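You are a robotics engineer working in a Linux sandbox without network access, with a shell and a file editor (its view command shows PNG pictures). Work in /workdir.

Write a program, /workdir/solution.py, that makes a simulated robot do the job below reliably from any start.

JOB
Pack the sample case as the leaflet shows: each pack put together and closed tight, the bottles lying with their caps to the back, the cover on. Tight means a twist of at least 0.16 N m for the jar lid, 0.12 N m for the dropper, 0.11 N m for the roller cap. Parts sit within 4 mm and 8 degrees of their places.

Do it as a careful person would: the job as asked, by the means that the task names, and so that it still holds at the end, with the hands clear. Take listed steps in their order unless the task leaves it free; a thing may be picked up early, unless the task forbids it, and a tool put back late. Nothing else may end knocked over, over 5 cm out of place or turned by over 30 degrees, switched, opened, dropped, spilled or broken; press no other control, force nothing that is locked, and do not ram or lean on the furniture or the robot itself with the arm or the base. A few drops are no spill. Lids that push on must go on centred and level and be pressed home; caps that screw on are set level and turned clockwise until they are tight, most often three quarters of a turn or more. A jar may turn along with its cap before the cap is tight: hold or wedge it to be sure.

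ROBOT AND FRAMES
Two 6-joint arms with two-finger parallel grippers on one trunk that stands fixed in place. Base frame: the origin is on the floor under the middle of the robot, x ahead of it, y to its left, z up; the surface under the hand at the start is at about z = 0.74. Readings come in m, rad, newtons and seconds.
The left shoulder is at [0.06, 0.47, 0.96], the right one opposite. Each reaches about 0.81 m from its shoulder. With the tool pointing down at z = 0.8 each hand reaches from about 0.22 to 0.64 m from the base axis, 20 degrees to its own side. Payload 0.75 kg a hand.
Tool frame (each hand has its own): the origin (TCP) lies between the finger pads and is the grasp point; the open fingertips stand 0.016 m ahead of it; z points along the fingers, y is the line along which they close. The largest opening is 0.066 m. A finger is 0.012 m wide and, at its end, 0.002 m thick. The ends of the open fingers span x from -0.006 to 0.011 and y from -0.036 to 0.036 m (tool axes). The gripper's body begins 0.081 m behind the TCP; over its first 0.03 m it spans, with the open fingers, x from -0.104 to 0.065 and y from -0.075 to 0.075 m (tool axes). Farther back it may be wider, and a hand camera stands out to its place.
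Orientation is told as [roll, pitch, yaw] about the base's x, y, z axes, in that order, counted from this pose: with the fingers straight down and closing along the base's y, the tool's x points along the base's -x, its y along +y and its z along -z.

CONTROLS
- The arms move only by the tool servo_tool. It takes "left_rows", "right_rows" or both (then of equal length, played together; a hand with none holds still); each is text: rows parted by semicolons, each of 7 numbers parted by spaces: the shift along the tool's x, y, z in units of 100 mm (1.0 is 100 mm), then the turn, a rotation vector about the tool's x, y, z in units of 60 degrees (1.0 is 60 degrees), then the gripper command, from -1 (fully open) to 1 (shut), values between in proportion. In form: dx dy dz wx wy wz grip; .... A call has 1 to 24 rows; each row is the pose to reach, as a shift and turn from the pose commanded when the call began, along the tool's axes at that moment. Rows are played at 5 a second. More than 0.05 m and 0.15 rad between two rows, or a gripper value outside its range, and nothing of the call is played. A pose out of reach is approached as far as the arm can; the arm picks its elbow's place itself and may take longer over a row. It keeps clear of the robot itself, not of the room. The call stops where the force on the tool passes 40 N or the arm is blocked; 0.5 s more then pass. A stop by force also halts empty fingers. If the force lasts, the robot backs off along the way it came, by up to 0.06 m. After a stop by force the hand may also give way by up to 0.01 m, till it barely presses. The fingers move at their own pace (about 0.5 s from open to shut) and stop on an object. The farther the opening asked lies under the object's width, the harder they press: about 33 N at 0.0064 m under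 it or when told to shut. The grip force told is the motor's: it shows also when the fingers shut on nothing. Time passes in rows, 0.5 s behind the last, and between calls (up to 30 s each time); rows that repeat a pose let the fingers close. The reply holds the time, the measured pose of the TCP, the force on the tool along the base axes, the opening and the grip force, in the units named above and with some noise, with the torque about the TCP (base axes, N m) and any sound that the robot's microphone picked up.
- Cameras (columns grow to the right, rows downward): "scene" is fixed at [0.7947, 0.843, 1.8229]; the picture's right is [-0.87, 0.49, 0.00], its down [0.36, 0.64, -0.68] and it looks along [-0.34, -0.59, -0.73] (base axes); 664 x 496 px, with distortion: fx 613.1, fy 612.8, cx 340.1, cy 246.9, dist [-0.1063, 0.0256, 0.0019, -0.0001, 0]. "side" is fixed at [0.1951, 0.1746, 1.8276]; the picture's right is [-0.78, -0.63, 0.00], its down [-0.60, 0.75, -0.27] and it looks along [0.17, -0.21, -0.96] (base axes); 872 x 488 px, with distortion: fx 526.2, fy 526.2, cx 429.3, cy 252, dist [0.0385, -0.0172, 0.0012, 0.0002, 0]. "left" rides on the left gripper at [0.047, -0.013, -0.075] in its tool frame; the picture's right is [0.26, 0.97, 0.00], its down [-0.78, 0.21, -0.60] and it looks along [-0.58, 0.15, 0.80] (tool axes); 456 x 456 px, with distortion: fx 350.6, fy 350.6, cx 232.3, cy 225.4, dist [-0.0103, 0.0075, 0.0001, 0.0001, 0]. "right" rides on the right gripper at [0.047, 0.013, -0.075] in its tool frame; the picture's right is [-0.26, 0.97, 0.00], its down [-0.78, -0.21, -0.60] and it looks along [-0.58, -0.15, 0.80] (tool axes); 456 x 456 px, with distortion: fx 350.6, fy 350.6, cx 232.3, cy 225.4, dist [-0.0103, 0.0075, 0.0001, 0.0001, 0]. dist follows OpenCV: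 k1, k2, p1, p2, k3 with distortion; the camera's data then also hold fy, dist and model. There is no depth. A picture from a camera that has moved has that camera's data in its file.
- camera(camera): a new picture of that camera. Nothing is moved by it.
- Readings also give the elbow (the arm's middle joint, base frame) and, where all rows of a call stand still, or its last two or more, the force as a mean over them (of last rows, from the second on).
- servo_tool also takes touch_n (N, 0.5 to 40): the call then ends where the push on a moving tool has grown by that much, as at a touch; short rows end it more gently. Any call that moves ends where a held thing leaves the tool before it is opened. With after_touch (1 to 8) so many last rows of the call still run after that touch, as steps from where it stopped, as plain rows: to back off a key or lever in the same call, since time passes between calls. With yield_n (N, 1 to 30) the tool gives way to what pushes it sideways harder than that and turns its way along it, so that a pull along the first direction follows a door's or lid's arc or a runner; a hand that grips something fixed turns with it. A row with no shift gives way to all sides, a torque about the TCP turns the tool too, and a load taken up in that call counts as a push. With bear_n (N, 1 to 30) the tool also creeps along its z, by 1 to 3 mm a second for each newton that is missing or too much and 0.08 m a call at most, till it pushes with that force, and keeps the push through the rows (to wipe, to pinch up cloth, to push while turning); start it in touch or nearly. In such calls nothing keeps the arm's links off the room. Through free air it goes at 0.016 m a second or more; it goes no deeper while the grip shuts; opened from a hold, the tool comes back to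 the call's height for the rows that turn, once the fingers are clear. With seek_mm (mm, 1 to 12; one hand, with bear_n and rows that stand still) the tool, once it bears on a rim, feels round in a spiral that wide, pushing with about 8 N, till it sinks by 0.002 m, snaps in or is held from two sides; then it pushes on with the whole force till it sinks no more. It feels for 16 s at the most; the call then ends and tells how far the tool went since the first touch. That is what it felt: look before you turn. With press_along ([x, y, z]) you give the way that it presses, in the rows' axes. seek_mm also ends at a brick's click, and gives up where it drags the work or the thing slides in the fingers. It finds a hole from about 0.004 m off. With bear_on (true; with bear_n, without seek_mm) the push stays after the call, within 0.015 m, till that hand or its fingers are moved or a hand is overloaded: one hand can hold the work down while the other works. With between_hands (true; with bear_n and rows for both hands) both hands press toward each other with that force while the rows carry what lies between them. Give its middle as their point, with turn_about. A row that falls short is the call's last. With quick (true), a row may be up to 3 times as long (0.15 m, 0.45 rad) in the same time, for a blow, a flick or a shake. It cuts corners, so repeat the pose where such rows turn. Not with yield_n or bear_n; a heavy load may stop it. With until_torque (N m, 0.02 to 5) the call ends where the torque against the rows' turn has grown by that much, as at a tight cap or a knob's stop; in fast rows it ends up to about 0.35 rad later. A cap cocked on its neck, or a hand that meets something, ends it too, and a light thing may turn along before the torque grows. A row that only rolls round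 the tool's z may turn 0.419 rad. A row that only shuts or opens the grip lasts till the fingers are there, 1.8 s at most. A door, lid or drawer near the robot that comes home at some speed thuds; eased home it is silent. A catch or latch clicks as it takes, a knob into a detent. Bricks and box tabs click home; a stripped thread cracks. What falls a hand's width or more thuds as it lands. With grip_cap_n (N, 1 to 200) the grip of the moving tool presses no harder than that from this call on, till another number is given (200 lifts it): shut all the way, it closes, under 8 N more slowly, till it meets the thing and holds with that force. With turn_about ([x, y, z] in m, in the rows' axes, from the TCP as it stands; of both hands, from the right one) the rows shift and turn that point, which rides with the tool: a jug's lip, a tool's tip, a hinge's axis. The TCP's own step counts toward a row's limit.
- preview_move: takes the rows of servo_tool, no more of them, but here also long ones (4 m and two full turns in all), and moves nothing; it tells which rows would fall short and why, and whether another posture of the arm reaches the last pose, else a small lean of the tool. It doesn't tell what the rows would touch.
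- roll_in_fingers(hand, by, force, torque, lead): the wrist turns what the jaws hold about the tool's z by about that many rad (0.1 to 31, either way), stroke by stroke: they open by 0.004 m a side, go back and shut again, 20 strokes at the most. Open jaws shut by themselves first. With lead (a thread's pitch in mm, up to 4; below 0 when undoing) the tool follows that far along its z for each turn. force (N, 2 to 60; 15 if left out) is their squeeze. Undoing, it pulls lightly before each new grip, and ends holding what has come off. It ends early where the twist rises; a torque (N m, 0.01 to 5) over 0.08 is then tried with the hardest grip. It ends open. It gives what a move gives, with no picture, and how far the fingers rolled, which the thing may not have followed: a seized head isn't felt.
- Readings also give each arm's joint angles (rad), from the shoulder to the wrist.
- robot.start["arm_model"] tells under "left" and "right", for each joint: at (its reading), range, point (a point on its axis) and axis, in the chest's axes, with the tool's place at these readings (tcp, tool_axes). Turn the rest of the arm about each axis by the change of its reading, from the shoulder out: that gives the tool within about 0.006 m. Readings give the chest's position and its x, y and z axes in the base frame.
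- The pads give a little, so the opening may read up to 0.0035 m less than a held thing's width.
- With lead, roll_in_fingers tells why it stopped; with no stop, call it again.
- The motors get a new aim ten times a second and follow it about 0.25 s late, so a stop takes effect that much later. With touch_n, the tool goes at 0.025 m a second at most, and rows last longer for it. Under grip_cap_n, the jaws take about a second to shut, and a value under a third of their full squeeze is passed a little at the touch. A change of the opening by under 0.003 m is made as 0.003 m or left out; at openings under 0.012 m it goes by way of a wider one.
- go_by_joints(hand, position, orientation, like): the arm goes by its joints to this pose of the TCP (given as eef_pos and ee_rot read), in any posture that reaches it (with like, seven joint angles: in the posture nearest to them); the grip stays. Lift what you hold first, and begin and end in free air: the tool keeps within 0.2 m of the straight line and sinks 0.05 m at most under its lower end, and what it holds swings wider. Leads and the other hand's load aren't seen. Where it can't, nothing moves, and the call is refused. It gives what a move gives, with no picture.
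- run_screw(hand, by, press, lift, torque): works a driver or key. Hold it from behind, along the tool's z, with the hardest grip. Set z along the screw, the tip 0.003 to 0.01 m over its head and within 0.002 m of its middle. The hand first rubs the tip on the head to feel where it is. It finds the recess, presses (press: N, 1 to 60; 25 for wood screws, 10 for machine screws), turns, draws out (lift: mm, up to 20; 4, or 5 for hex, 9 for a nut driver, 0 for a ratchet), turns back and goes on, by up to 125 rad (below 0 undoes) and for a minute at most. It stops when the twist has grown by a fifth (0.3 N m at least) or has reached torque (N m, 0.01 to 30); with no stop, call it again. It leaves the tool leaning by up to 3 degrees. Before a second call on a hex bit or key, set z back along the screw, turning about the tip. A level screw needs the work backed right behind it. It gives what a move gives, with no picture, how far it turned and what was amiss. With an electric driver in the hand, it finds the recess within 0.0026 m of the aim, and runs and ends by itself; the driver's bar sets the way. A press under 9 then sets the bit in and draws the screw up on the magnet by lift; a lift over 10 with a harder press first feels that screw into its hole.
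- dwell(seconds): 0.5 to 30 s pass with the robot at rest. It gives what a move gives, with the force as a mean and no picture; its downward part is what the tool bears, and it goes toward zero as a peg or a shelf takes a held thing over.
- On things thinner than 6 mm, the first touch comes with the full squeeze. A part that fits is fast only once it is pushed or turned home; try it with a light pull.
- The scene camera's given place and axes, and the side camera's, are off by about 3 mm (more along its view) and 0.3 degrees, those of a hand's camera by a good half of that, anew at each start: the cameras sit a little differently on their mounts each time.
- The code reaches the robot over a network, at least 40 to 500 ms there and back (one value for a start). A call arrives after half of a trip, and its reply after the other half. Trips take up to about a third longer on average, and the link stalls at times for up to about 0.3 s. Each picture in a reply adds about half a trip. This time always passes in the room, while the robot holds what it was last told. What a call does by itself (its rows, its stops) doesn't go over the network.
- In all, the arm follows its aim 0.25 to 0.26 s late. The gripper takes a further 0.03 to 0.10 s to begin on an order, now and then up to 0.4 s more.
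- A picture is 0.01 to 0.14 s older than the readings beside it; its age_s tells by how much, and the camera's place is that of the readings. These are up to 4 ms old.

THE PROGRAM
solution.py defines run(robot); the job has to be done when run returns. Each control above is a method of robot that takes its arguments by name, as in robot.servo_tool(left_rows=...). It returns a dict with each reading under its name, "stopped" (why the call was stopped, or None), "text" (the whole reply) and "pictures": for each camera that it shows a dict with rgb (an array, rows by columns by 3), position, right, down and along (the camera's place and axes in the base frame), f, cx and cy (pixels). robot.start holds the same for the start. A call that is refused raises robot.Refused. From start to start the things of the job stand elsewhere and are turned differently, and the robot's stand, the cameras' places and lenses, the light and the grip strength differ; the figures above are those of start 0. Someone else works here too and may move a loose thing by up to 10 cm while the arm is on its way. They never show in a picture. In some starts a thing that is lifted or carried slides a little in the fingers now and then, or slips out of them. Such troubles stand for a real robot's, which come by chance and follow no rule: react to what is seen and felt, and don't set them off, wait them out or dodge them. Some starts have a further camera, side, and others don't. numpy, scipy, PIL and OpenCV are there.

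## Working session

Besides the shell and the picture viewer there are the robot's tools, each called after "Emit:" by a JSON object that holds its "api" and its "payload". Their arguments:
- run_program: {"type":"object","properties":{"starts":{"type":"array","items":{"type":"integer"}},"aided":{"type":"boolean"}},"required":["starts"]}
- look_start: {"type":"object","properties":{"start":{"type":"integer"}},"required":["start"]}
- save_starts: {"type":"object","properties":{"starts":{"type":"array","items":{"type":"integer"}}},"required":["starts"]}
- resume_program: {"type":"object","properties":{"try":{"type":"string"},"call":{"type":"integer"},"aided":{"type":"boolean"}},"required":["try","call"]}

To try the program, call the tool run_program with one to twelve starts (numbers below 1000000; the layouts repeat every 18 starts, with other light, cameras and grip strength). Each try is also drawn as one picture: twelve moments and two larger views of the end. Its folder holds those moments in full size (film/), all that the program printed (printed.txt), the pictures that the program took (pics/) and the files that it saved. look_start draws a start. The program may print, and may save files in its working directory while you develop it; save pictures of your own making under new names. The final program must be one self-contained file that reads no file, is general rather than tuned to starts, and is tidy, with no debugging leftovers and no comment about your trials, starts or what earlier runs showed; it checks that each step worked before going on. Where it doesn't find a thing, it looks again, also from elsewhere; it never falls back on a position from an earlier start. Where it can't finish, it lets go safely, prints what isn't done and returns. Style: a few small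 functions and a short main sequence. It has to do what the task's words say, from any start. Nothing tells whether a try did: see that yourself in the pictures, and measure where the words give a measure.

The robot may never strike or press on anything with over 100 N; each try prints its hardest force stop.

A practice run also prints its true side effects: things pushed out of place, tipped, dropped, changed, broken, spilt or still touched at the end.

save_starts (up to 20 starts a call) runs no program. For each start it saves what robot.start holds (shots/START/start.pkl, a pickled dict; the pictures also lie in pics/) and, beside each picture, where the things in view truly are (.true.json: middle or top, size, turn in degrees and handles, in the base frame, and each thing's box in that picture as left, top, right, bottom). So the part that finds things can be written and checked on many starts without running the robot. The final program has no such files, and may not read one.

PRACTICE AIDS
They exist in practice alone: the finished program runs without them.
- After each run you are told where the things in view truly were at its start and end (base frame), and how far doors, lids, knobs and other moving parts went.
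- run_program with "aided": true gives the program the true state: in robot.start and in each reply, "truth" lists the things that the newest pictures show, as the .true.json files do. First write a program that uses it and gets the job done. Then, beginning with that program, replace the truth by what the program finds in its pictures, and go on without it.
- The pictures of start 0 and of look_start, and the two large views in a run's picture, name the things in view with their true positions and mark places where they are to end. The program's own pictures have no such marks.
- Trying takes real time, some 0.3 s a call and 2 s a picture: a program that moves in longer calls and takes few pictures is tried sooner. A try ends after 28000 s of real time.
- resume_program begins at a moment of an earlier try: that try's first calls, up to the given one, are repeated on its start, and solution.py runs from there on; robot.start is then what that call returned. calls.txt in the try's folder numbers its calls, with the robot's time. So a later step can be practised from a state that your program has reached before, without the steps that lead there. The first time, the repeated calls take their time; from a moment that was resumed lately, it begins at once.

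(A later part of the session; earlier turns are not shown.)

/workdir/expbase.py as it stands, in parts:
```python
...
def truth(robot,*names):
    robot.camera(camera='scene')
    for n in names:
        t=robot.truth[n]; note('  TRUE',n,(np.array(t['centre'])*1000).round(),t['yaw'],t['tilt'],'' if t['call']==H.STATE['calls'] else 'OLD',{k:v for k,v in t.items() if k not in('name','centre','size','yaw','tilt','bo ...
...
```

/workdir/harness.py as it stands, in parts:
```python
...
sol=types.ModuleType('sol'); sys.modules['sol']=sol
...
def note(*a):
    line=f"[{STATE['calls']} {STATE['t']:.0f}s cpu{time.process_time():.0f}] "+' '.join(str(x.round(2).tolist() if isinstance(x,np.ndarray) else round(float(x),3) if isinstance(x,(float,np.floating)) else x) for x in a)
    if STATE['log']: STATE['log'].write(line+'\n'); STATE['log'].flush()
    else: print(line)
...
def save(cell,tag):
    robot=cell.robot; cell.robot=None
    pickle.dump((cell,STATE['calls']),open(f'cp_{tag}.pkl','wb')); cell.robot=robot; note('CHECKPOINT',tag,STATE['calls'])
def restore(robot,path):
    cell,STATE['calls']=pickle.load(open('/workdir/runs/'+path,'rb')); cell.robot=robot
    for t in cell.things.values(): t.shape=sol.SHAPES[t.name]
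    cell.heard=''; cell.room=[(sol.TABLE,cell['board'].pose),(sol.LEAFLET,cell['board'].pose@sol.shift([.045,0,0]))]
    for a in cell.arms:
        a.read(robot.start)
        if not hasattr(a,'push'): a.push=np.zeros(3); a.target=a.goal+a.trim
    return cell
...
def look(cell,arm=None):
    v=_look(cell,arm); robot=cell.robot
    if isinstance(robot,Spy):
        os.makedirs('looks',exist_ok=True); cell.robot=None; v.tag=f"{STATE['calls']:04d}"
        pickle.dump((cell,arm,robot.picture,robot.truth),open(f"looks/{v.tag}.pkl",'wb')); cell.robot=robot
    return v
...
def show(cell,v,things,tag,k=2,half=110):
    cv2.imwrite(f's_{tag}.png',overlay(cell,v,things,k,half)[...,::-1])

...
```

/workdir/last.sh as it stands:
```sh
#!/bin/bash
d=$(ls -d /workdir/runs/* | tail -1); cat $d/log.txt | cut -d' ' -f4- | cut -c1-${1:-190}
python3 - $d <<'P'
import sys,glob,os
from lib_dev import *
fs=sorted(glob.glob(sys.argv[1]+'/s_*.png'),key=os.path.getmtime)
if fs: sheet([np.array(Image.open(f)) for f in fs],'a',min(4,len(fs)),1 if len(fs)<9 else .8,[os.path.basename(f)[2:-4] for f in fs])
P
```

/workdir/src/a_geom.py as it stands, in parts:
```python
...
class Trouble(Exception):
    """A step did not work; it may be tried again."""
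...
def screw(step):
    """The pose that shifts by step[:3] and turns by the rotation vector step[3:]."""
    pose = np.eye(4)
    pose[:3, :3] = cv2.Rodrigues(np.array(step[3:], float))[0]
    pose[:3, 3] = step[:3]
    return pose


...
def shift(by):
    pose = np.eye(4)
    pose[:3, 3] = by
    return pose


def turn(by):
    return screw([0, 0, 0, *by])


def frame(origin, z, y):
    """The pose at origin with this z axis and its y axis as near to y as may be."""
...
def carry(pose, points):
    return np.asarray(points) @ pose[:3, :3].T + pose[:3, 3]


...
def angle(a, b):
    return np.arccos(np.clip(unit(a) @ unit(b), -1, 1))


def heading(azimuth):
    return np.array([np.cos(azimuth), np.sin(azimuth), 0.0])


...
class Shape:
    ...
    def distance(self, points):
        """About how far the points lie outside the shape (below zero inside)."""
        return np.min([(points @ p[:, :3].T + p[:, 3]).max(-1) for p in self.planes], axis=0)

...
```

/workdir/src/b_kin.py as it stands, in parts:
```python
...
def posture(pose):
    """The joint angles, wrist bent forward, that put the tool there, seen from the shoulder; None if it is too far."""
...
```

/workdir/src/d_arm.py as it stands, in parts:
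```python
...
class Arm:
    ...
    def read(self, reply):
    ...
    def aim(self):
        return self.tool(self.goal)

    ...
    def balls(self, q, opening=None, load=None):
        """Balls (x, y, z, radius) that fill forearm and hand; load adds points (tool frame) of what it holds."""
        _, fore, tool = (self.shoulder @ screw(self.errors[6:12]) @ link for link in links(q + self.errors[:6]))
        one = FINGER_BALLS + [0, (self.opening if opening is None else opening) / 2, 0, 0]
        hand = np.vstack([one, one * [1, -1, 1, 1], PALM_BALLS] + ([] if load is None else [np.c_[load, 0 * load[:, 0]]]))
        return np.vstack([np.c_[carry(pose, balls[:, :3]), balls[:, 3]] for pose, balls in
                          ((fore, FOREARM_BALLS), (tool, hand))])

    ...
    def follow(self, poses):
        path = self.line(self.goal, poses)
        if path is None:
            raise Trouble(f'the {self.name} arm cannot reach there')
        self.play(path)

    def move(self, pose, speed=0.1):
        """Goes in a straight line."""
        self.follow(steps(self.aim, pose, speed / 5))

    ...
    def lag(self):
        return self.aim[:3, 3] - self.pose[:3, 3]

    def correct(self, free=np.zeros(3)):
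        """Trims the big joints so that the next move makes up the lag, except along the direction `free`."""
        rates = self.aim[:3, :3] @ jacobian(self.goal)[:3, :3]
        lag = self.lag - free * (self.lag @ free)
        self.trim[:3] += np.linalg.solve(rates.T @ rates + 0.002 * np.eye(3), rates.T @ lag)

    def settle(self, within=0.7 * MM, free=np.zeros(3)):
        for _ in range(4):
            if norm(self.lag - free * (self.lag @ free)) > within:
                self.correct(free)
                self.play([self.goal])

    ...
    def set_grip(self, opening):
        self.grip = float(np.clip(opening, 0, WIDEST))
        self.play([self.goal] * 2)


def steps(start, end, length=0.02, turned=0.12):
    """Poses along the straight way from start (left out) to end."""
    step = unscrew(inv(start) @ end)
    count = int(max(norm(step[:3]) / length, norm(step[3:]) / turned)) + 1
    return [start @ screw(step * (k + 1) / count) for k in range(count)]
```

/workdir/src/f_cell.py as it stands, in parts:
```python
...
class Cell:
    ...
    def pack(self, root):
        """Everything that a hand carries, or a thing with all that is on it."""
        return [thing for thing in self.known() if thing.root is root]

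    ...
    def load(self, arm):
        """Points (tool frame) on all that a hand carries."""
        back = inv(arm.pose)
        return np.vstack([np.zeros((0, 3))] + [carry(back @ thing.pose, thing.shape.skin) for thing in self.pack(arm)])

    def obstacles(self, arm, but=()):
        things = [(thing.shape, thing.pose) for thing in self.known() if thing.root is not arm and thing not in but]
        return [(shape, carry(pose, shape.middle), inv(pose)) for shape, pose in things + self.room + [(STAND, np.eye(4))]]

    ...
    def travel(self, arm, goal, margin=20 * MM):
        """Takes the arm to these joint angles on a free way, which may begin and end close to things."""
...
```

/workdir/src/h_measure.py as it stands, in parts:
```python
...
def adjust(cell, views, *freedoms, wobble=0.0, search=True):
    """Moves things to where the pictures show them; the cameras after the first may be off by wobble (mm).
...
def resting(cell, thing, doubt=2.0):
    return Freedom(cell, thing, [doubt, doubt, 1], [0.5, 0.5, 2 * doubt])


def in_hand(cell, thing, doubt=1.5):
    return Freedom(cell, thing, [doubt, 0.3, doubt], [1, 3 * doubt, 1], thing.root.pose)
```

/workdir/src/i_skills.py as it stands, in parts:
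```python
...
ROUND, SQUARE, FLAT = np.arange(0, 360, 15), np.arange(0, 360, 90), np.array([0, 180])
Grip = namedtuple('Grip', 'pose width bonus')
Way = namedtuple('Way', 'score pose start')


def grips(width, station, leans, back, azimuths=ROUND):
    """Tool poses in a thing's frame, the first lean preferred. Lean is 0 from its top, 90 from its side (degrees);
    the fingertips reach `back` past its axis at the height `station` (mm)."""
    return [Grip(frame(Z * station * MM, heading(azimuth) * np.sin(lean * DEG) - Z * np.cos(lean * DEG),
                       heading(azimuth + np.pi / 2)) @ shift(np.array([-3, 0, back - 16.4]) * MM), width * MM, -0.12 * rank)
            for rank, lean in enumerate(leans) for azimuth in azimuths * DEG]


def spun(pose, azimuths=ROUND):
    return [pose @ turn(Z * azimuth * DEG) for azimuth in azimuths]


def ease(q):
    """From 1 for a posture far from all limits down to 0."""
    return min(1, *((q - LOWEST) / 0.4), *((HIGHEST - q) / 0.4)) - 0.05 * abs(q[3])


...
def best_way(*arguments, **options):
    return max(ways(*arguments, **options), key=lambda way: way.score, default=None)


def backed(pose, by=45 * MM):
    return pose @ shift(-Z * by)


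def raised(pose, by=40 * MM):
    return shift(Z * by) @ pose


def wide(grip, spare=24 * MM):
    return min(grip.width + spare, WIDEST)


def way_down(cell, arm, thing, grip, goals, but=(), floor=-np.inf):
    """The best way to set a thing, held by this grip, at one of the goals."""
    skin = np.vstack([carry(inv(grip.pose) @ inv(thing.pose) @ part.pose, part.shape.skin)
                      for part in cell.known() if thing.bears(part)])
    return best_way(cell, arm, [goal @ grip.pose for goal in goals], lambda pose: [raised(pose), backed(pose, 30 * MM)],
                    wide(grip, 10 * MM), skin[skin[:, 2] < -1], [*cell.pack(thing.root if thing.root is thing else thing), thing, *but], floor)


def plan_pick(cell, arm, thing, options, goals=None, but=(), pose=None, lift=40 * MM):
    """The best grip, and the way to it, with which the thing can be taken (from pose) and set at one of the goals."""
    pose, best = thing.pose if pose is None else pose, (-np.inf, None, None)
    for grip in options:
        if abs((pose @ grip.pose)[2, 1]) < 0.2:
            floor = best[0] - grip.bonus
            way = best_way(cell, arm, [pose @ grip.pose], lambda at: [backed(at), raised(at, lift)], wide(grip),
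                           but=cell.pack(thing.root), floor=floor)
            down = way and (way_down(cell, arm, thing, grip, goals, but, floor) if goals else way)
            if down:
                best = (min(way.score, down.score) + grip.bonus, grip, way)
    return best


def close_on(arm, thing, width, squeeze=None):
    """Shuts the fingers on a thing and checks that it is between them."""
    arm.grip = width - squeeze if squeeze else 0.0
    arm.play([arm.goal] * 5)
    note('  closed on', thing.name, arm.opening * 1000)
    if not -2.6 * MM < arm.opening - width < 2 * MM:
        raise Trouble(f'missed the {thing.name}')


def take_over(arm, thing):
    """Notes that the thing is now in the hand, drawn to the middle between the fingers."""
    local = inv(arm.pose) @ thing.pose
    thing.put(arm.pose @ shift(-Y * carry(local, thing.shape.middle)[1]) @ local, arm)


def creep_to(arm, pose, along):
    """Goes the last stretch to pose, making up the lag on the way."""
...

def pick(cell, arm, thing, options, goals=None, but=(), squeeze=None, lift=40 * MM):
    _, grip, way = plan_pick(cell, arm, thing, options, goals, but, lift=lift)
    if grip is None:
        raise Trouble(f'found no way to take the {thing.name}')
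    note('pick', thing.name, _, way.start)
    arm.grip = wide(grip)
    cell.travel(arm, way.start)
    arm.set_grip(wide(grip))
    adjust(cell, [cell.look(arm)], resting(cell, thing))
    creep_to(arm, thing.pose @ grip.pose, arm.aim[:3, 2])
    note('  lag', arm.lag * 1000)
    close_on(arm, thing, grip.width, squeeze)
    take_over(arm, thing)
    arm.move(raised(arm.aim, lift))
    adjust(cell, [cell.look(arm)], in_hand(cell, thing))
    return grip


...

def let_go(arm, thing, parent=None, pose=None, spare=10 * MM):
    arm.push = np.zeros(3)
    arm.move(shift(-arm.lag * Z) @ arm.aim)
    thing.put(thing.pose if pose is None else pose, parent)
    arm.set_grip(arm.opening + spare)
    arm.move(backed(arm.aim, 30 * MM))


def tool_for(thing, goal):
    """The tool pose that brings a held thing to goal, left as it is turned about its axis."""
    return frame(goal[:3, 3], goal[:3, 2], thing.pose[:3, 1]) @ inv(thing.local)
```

Emit:
{"api": "resume_program", "payload": {"try": "020_start9", "call": 149, "aided": false}}

```text
start 9: the program ran to its end; ended at 272 s after 85 calls; force stops 0; side effects: none; picture: runs/021_start9/film.png
truly, at the start (base frame, m): cream jar middle [0.297, 0.413, 0.766], turned -32.0 degrees; inner cup middle [0.513, 0.192, 0.764], turned 48.0 degrees; jar liner middle [0.289, 0.138, 0.754], turned -60.0 degrees; dropper bottle middle [0.392, -0.149, 0.788], turned 37.0 degrees; roller bottle middle [0.264, -0.253, 0.781], turned 116.0 degrees; perfume bottle middle [0.311, -0.074, 0.791], turned 41.0 degrees; powder compact middle [0.287, -0.409, 0.759], turned -12.0 degrees; case cover middle [0.455, 0.382, 0.787], turned 88.0 degrees; jar lid middle [0.297, 0.037, 0.758], turned 128.0 degrees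; dropper middle [0.487, -0.18, 0.809], turned -90.0 degrees; roller insert middle [0.516, -0.368, 0.757], turned 38.0 degrees; roller cap middle [0.344, -0.417, 0.76], turned 4.0 degrees; perfume cap middle [0.453, -0.401, 0.763], turned 29.0 degrees; dropper hanger middle [0.487, -0.18, 0.782], turned -90.0 degrees; kitting board middle [0.402, 0.02, 0.745], turned -90.0 degrees; sample case middle [0.447, 0.02, 0.763], turned -90.0 degrees
truly, at the end (base frame, m): cream jar middle [0.297, 0.413, 0.766], turned -32.0 degrees; inner cup middle [0.513, 0.192, 0.764], turned 48.0 degrees; jar liner middle [0.289, 0.138, 0.754], turned -60.0 degrees; dropper bottle middle [0.392, -0.149, 0.788], turned 37.0 degrees; roller bottle middle [0.264, -0.253, 0.781], turned 117.0 degrees; perfume bottle middle [0.311, -0.074, 0.791], turned 41.0 degrees; powder compact middle [0.287, -0.409, 0.759], turned -12.0 degrees; case cover middle [0.455, 0.382, 0.787], turned 88.0 degrees; jar lid middle [0.297, 0.037, 0.758], turned 128.0 degrees; dropper middle [0.487, -0.18, 0.809], turned -90.0 degrees; roller insert middle [0.264, -0.253, 0.815], turned -15.0 degrees; roller cap middle [0.344, -0.417, 0.76], turned 4.0 degrees; perfume cap middle [0.453, -0.401, 0.763], turned 29.0 degrees; dropper hanger middle [0.487, -0.18, 0.782], turned -90.0 degrees; kitting board middle [0.402, 0.02, 0.745], turned -90.0 degrees; sample case middle [0.447, 0.02, 0.763], turned -90.0 degrees
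```

```bash
cd /workdir && ./last.sh 370
```

```text
[0.84, -0.08, 0.61, -0.03, 1.01, 1.43]
j 0 step 1.0 [0.3, 0.2, 0.8, 1.7, 1.9, 5.8, 8.5, 8.7, 9.1, 9.4, 9.0, 9.5, 11.7, 11.7, 15.1, 17.2, 17.1, 17.1, 17.1, 17.5, 17.5, 17.5, 16.8, 16.7, 16.6, 14.7, 14.4, 11.9, 10.3, 7.4, 6.8, 6.8, 6.9, 5.0, 4.8, -0.7, -0.6, -0.1, -0.3, -2.1]
j 2 step 1.5 [-0.2, -0.5, -0.4, -1.0, -2.1, -2.4, -2.4, -1.9, 0.8, 1.2, 1.4, 1.8, 5.3, 5.8, 6.5, 10.1, 11.3, 11.7, 11.2, 14.4, 14.5, 14.4, 14.3, 14.1, 13.0, 13.3, 13.1, 12.3, 11.7, 10.1, 10.5, 9.7, 6.8, 4.2, 3.1, -1.8, -4.3, -4.8, -4.9, -5.6]
j 3 step 1.5 [-0.4, -0.4, -0.3, 3.2, 3.3, 3.5, 3.4, 7.1, 6.7, 6.9, 10.8, 10.8, 14.9, 14.8, 14.6, 15.2, 18.4, 24.2, 24.0, 23.4, 23.4, 23.4, 23.2, 23.2, 21.7, 22.3, 22.3, 22.2, 22.1, 22.5, 22.4, 12.6, 12.9, 13.7, 13.6, 11.5, 6.6, 4.8, 4.9, 5.0]
j 1 step 2.5 [-3.1, -3.0, -3.4, -3.9, -3.3, -3.6, -3.3, -3.3, -3.8, -3.6, -3.2, 1.1, 2.0, 3.6, 8.3, 13.7, 14.3, 16.5, 18.3, 19.7, 20.4, 20.8, 21.6, 21.5, 21.8, 21.8, 21.9, 21.6, 21.2, 21.0, 21.2, 21.1, 17.7, 15.1, 12.9, 12.2, 5.6, 5.0, 0.7, -2.0]
j 4 step 1.5 [-2.6, -2.7, -2.0, -2.9, -1.7, -1.6, 1.9, 3.2, 2.8, 5.1, 5.0, 7.4, 8.2, 8.1, 10.0, 15.1, 15.2, 15.0, 16.3, 16.3, 17.0, 18.0, 18.3, 18.4, 18.9, 15.5, 15.4, 15.1, 14.6, 14.7, 11.1, 11.1, 4.3, 4.9, 5.2, 5.4, 2.1, 1.2, -3.9, -3.5]
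```

```bash
cd /workdir
python3 - <<'P'
p='/workdir/src/i_skills.py'; s=open(p).read()
a=s.index("def plan_pick("); b=s.index("def close_on(")
s=s[:a]+'''def holds(cell, arm, thing, options, pose):
    """The grips with which an arm can take a thing that rests at pose, the best first."""
    lift = 75 * MM if thing.name == 'dropper' else 40 * MM
    found = [(grip, best_way(cell, arm, [pose @ grip.pose], lambda at: [backed(at), raised(at, lift)], wide(grip),
                             but=cell.pack(thing.root))) for grip in options if abs((pose @ grip.pose)[2, 1]) < 0.2]
    return sorted((Plan(way.score + grip.bonus, arm, grip, way) for grip, way in found if way), key=lambda plan: -plan.score)


def plan_move(cell, thing, plans, goals, but=(), floor=0.0):
    """The best of these holds for setting the thing at one of the goals, if it scores above floor."""
    best = None
    for plan in plans:
        down = plan.score > floor and way_down(cell, plan.arm, thing, plan.grip, goals, but, floor - plan.grip.bonus)
        if down:
            floor = min(plan.score, down.score + plan.grip.bonus)
            best = plan._replace(score=floor)
    return best


def stance(thing, tipped):
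    """The pose of a thing that rests at the origin, tipped by 0 (standing), 90 (lying) or 180 degrees."""
    corners = carry(turn(Y * tipped * DEG), thing.shape.corners)
    return shift(-(corners.min(0) + corners.max(0) * [1, 1, 0]) / [2, 2, 1]) @ turn(Y * tipped * DEG)


def tipping(thing):
    return 90 * round(angle(thing.pose[:3, 2], Z) / (90 * DEG))


def free_places(cell, thing, tipped, count=400):
    """Random poses on the board that leave room round the thing."""
    others = [row for row in cell.obstacles(None, [cell['board'], *cell.pack(thing.root)]) if row[0] is not TABLE]
    for _ in range(count):
        x, y, yaw = cell.random.uniform(-1, 1, 3) * [0.14, 0.42, np.pi]
        pose = cell['board'].pose @ screw([x, y, 0, 0, 0, yaw]) @ stance(thing, tipped)
        skin = carry(pose, thing.shape.skin)
        if ((abs(carry(inv(cell['board'].pose), skin)[:, :2]) < [0.148, 0.42]).all()
                and all(shape.distance(carry(back, skin)).min() > 18 * MM for shape, _, back in others)):
            yield pose


def relocate(cell, thing, tipped, rate, floor):
    """Sets a thing down at a free place, if one rates above floor and an arm can take it there."""
    plans = [plan for arm in cell.arms for plan in holds(cell, arm, thing, CARRYING[thing.name][tipping(thing)], thing.pose)]
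    plans, best = sorted(plans, key=lambda plan: -plan.score), None
    for pose in free_places(cell, thing, tipped):
        plan = plan_move(cell, thing, plans, [pose], floor=floor)
        score = plan and min(plan.score, rate(pose))
        if plan and score > floor:
            best, floor = (plan, pose), score + 0.05
        if floor > min(1.75, plans[0].score if plans else 0):
            break
    note('relocate', thing.name, floor, best and best[1][:3, 3])
    if best:
        pick(cell, thing, best[0])
        set_down(cell, thing, best[0].grip, [best[1]])
    return bool(best)


def fetch(cell, arm, thing, options, goals=None, but=()):
    """Takes a thing so that it can be set at one of the goals; first shifts it to a better place if need be."""
    def plan_from(pose):
        plans = holds(cell, arm, thing, options, pose)
        return plan_move(cell, thing, plans, goals, but) if goals else plans[0] if plans else None

    plan = plan_from(thing.pose)
    if (not plan or plan.score < 0.9) and thing.name in CARRYING:
        if relocate(cell, thing, tipping(thing), lambda pose: getattr(plan_from(pose), 'score', 0), plan.score + 0.4 if plan else 0):
            plan = plan_from(thing.pose)
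    if not plan:
        raise Trouble(f'found no way to take the {thing.name}')
    pick(cell, thing, plan)
    return plan.grip


'''+s[b:]
s=s.replace("Way = namedtuple('Way', 'score pose start')\n","Way = namedtuple('Way', 'score pose start')\nPlan = namedtuple('Plan', 'score arm grip way')\n")
a=s.index("def pick("); b=s.index("def let_go(")
s=s[:a]+'''def pick(cell, thing, plan):
    _, arm, grip, way = plan
    note('pick', thing.name, arm.name, plan.score, way.start)
    arm.grip = wide(grip)
    cell.travel(arm, way.start)
    arm.set_grip(wide(grip))
    adjust(cell, [cell.look(arm)], resting(cell, thing))
    creep_to(arm, thing.pose @ grip.pose, arm.aim[:3, 2])
    note('  lag', arm.lag * 1000)
    close_on(arm, thing, grip.width, SQUEEZE.get(thing.name))
    take_over(arm, thing)
    arm.move(raised(arm.aim, 75 * MM if thing.name == 'dropper' else 40 * MM))
    adjust(cell, [cell.look(arm)], in_hand(cell, thing))


def lower(arm, pose):
    """Goes down to pose in short steps, or till something holds the hand up; gives how far above pose it is."""
    for step in steps(arm.aim, pose, 3.5 * MM):
        arm.follow([step])
        note('    lower', arm.lag * 1000, (arm.pose[2, 3] - pose[2, 3]) * 1000)
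        if arm.lag[2] < -2.5 * MM:
            break
    return arm.pose[2, 3] - pose[2, 3]


def carry_over(cell, thing, grip, goals, but=()):
    """Brings a held thing above the goal that suits the arm best; gives that goal."""
    arm = thing.root
    way = way_down(cell, arm, thing, grip._replace(pose=inv(thing.local)), goals, but)
    if not way:
        raise Trouble(f'found no way to set the {thing.name} down')
    cell.travel(arm, way.start)
    return way.pose @ thing.local


def set_down(cell, thing, grip, goals):
    arm, goal = thing.root, carry_over(cell, thing, grip, goals)
    adjust(cell, [cell.look(arm)], in_hand(cell, thing))
    arm.move(raised(goal @ inv(thing.local), 6 * MM))
    arm.settle(MM)
    lower(arm, raised(goal @ inv(thing.local), -1.5 * MM))
    let_go(arm, thing, None, goal)


'''+s[b:]
s=s.replace('''def spun(''','''SQUEEZE = {'cup': 3 * MM, 'liner': 3 * MM}
CARRYING = {
    'roller cap': {90: grips(20, 13.5, (90, 75, 105, 60, 120), 6, FLAT)},
    'insert': {90: grips(15, 12, (90, 75, 105, 60, 120), 4, FLAT)},
}


def spun(''')
open(p,'w').write(s)
p='/workdir/src/d_arm.py'; s=open(p).read()
s=s.replace("self.trim[:3] += np.linalg","self.trim[:3] += 0.8 * np.linalg")
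open(p,'w').write(s)
P
cat > exp.py <<'P'
def go(robot):
    cell=H.restore(robot,'020_start9/cp_ins.pkl'); a=cell.right
    ins,cap,bot=cell['insert'],cell['roller cap'],cell['roller bottle']
    goals=spun(bot.pose@shift(Z*.05))
    g=fetch(cell,a,cap,grips(20,17,(60,65,70,55),6),goals,[bot,ins]); truth(robot,'roller cap'); note(cap.middle*1000)
    H.show(cell,cell.look(a),[cap],'held',3,73)
    goal=carry_over(cell,cap,g,goals,[bot,ins])
    a.move(raised(tool_for(cap,goal),.032)); a.settle()
    v=cell.look(a); adjust(cell,[v],in_hand(cell,cap,1),resting(cell,bot,1.5)); H.show(cell,v,[cap,bot,ins],'over',2,110)
    truth(robot,'roller cap','roller bottle'); note(cap.middle*1000,bot.middle*1000)
    H.save(cell,'capover')
    T=tool_for(cap,bot.pose@shift(Z*.050)); a.move(raised(T,.026)); a.settle(); note('left over',lower(a,T)*1000); truth(robot,'roller cap','roller bottle')
    let_go(a,cap,bot);  truth(robot,'roller cap','roller bottle');  H.save(cell,'capon')
P
```

```text
(no output)
```

Emit:
{"api": "resume_program", "payload": {"try": "020_start9", "call": 149, "aided": true}}

```text
start 9: the program ran to its end; ended at 197 s after 0 calls; force stops 0; side effects: none; picture: runs/022_start9/film.png
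truly, at the start (base frame, m): cream jar middle [0.297, 0.413, 0.766], turned -32.0 degrees; inner cup middle [0.513, 0.192, 0.764], turned 48.0 degrees; jar liner middle [0.289, 0.138, 0.754], turned -60.0 degrees; dropper bottle middle [0.392, -0.149, 0.788], turned 37.0 degrees; roller bottle middle [0.264, -0.253, 0.781], turned 116.0 degrees; perfume bottle middle [0.311, -0.074, 0.791], turned 41.0 degrees; powder compact middle [0.287, -0.409, 0.759], turned -12.0 degrees; case cover middle [0.455, 0.382, 0.787], turned 88.0 degrees; jar lid middle [0.297, 0.037, 0.758], turned 128.0 degrees; dropper middle [0.487, -0.18, 0.809], turned -90.0 degrees; roller insert middle [0.516, -0.368, 0.757], turned 38.0 degrees; roller cap middle [0.344, -0.417, 0.76], turned 4.0 degrees; perfume cap middle [0.453, -0.401, 0.763], turned 29.0 degrees; dropper hanger middle [0.487, -0.18, 0.782], turned -90.0 degrees; kitting board middle [0.402, 0.02, 0.745], turned -90.0 degrees; sample case middle [0.447, 0.02, 0.763], turned -90.0 degrees
truly, at the end (base frame, m): cream jar middle [0.297, 0.413, 0.766], turned -32.0 degrees; inner cup middle [0.513, 0.192, 0.764], turned 48.0 degrees; jar liner middle [0.289, 0.138, 0.754], turned -60.0 degrees; dropper bottle middle [0.392, -0.149, 0.788], turned 37.0 degrees; roller bottle middle [0.264, -0.253, 0.781], turned 117.0 degrees; perfume bottle middle [0.311, -0.074, 0.791], turned 41.0 degrees; powder compact middle [0.287, -0.409, 0.759], turned -12.0 degrees; case cover middle [0.455, 0.382, 0.787], turned 88.0 degrees; jar lid middle [0.297, 0.037, 0.758], turned 128.0 degrees; dropper middle [0.487, -0.18, 0.809], turned -90.0 degrees; roller insert middle [0.264, -0.253, 0.815], turned -15.0 degrees; roller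 cap middle [0.344, -0.417, 0.76], turned 4.0 degrees; perfume cap middle [0.453, -0.401, 0.763], turned 29.0 degrees; dropper hanger middle [0.487, -0.18, 0.782], turned -90.0 degrees; kitting board middle [0.402, 0.02, 0.745], turned -90.0 degrees; sample case middle [0.447, 0.02, 0.763], turned -90.0 degrees
```

```bash
cd /workdir && ./last.sh 170
```

```text
relocate roller cap 0 None
CRASH Trouble found no way to take the roller cap | fetch:150 < go:5 < run:5
```

```bash
cd /workdir && cat > off.py <<'P'
import harness as H,pickle,time
from lib_dev import *
globals().update({k:v for k,v in H.sol.__dict__.items() if not k.startswith('__')})
def cp(path):
    cell,_=pickle.load(open('/workdir/runs/'+path,'rb'))
    for t in cell.things.values(): t.shape=SHAPES[t.name]
    return cell
def why(cell,a,T,opening,but=()):
    q=a.posture(T)
    if q is None: return 'no posture',posture(inv(a.shoulder)@T)
    b=a.balls(q,opening); out=[]
    for shape,m,back in cell.obstacles(a,but):
        d=shape.distance(carry(back,b[:,:3]))-b[:,3]
        if d.min()<.012: out.append((H.KEY[id(shape)],round(d.min()*1000,1),int(d.argmin())))
    return q.round(2),round(ease(q),2),out
P
cat > t16.py <<'P'
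from off import *
cell=cp('020_start9/cp_ins.pkl'); a=cell.right; cap=cell['roller cap']
print(cap.pose.round(3))
for g in CARRYING['roller cap'][90][::2]: print(why(cell,a,cap.pose@g.pose,wide(g),[cap]), why(cell,a,backed(cap.pose@g.pose),wide(g),[cap]))
P
python3 t16.py
```

```text
[[-0.     0.07  -0.998  0.357]
 [-0.    -0.998 -0.07  -0.416]
 [-1.     0.     0.     0.76 ]
 [ 0.     0.     0.     1.   ]]
('no posture', array([ 0.1856981 ,  0.27747504,  0.78324806, -0.        ,  0.51007323, -3.02570772])) ('no posture', array([ 0.1856981 ,  0.13166601,  0.76398739, -0.        ,  0.67514293, -3.02570772]))
('no posture', array([ 0.21278812,  0.20968754,  0.98092448, -0.29685412,  0.12641165, -2.708806  ])) (array([ 0.24, -0.01,  1.02, -0.15,  0.28, -2.86]), np.float64(0.32), [])
('no posture', array([ 0.16715273,  0.402655  ,  0.57445062,  0.03335324,  0.8545818 , -3.06945216])) ('no posture', array([ 0.16393494,  0.30916194,  0.51495284,  0.02877231,  1.00756097, -3.06602532]))
(array([ 0.28,  0.24,  1.17, -2.87,  0.34, -0.1 ]), np.float64(0.32), [('board', np.float64(2.6), 34), ('compact', np.float64(1.9), 52), ('STAND', np.float64(-11.3), 76)]) ('no posture', array([ 0.27773138, -0.01384244,  1.22790432, -2.5570978 ,  0.18816122, -0.39561924]))
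('no posture', array([ 0.15446522,  0.55930107,  0.36234449,  0.04589971,  1.17157512, -3.08608997])) ('no posture', array([ 0.14986372,  0.51194671,  0.26197127,  0.04129299,  1.31929499, -3.08251142]))
```

```bash
cd /workdir && python3 - <<'P'
p='/workdir/src/i_skills.py'; s=open(p).read()
s=s.replace('''    return [Grip(frame(Z * station * MM, heading(azimuth) * np.sin(lean * DEG) - Z * np.cos(lean * DEG),
                       heading(azimuth + np.pi / 2)) @ shift(np.array([-3, 0, back - 16.4]) * MM), width * MM, -0.12 * rank)
            for rank, lean in enumerate(leans) for azimuth in azimuths * DEG]''','''    return [Grip(frame(Z * station * MM, heading(azimuth) * np.sin(lean * DEG) - Z * np.cos(lean * DEG),
                       heading(azimuth + side * np.pi / 2)) @ shift(np.array([-3, 0, back - 16.4]) * MM), width * MM, -0.1 * rank)
            for rank, lean in enumerate(leans) for azimuth in azimuths * DEG for side in ((1, -1) if lean % 180 else (1,))]''')
open(p,'w').write(s)
P
```

```text
(no output)
```

Emit:
{"api": "resume_program", "payload": {"try": "020_start9", "call": 149, "aided": true}}

```text
start 9: the program ran to its end; ended at 258 s after 58 calls; force stops 0; side effects: none; picture: runs/023_start9/film.png
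truly, at the start (base frame, m): cream jar middle [0.297, 0.413, 0.766], turned -32.0 degrees; inner cup middle [0.513, 0.192, 0.764], turned 48.0 degrees; jar liner middle [0.289, 0.138, 0.754], turned -60.0 degrees; dropper bottle middle [0.392, -0.149, 0.788], turned 37.0 degrees; roller bottle middle [0.264, -0.253, 0.781], turned 116.0 degrees; perfume bottle middle [0.311, -0.074, 0.791], turned 41.0 degrees; powder compact middle [0.287, -0.409, 0.759], turned -12.0 degrees; case cover middle [0.455, 0.382, 0.787], turned 88.0 degrees; jar lid middle [0.297, 0.037, 0.758], turned 128.0 degrees; dropper middle [0.487, -0.18, 0.809], turned -90.0 degrees; roller insert middle [0.516, -0.368, 0.757], turned 38.0 degrees; roller cap middle [0.344, -0.417, 0.76], turned 4.0 degrees; perfume cap middle [0.453, -0.401, 0.763], turned 29.0 degrees; dropper hanger middle [0.487, -0.18, 0.782], turned -90.0 degrees; kitting board middle [0.402, 0.02, 0.745], turned -90.0 degrees; sample case middle [0.447, 0.02, 0.763], turned -90.0 degrees
truly, at the end (base frame, m): cream jar middle [0.297, 0.413, 0.766], turned -32.0 degrees; inner cup middle [0.513, 0.192, 0.764], turned 48.0 degrees; jar liner middle [0.289, 0.138, 0.754], turned -60.0 degrees; dropper bottle middle [0.392, -0.149, 0.788], turned 37.0 degrees; roller bottle middle [0.264, -0.253, 0.781], turned 117.0 degrees; perfume bottle middle [0.311, -0.074, 0.791], turned 41.0 degrees; powder compact middle [0.287, -0.409, 0.759], turned -12.0 degrees; case cover middle [0.455, 0.382, 0.787], turned 88.0 degrees; jar lid middle [0.297, 0.037, 0.758], turned 128.0 degrees; dropper middle [0.487, -0.18, 0.809], turned -90.0 degrees; roller insert middle [0.264, -0.253, 0.815], turned -14.0 degrees; roller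 cap middle [0.264, -0.253, 0.82], turned -3.0 degrees; perfume cap middle [0.453, -0.401, 0.763], turned 29.0 degrees; dropper hanger middle [0.487, -0.18, 0.782], turned -90.0 degrees; kitting board middle [0.402, 0.02, 0.745], turned -90.0 degrees; sample case middle [0.447, 0.02, 0.763], turned -90.0 degrees
```

```bash
cd /workdir && ./last.sh 170
```

```text
relocate roller cap 1.905 [0.45, -0.32, 0.76]
pick roller cap right 1.855 [0.2, 0.14, 0.76, -0.01, 0.66, 0.11]
  adjust ('roller cap', [2.0, -1.0, 0.7, -0.0, -0.0, 0.2], 0.67) [99]
  lag [-0.59, 0.72, 0.27]
  closed on roller cap 19.2
  adjust ('roller cap', [-1.5, 0.1, -1.0, 0.0, -0.2, 0.2], 0.62) [88]
  adjust ('roller cap', [-0.7, 0.4, 0.0, 0.0, 0.1, 0.1], 0.52) [88]
    lower [-0.01, 0.73, -0.33] 5.332
    lower [-0.03, 1.0, -0.58] 3.083
    lower [-0.11, 1.01, -2.95] 2.95
pick roller cap right 1.952 [0.06, 0.37, 0.53, 0.84, 0.66, -1.95]
  adjust ('roller cap', [-0.5, 0.3, 0.9, 0.0, -0.0, 0.2], 0.69) [98]
  lag [-0.4, 0.36, 0.22]
  closed on roller cap 19.2
  adjust ('roller cap', [-0.3, 0.4, -0.9, 0.2, -0.4, 0.3], 0.52) [85]
  TRUE roller cap [447.0, -329.0, 801.0] 120.0 89  
[448.53, -329.5, 802.09]
  adjust ('roller cap', [0.5, 0.0, 1.0, -0.2, 3.0, -0.4], 0.23) ('roller bottle', [0.3, -0.7, 0.2, -0.1, -0.0, 0.0], 0.45) [81, 141, 18]
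  TRUE roller cap [262.0, -252.0, 848.0] -3.0 1  
  TRUE roller bottle [264.0, -253.0, 781.0] 117.0 0  
[262.9, -252.98, 846.46] [264.53, -254.11, 782.28]
CHECKPOINT capover 197
    lower [1.37, 0.73, 1.06] 21.691
    lower [1.6, 0.49, 0.02] 19.477
    lower [1.32, -0.87, -2.84] 19.088
left over 19.088
  TRUE roller cap [262.0, -252.0, 835.0] -3.0 3  
  TRUE roller bottle [264.0, -252.0, 781.0] 117.0 1  
  TRUE roller cap [264.0, -253.0, 820.0] -3.0 0  
  TRUE roller bottle [264.0, -253.0, 781.0] 117.0 0  
CHECKPOINT capon 207
```

```bash
cd /workdir && ls && wc -l src/*.py
```

```text
__pycache__
cal005.pkl
casefits.pkl
collect1.py
devrob.py
devvis.py
exp.py
exp_cap.py
expbase.py
fitkin.py
harness.py
kin.py
last.sh
lib_dev.py
off.py
pics
rect.py
runs
sfm.py
shots
solution.py
src
start0
t1.py
t10.py
t11.py
t12.py
t13.py
t14.py
t15.py
t16.py
t2.py
t3.py
t4.py
t5.py
t6.py
t7.py
t8.py
t9.py
view
  152 src/a_geom.py
   76 src/b_kin.py
  128 src/c_vision.py
  161 src/d_arm.py
   69 src/e_things.py
  120 src/f_cell.py
  100 src/g_calib.py
   66 src/h_measure.py
  233 src/i_skills.py
 1105 total
```

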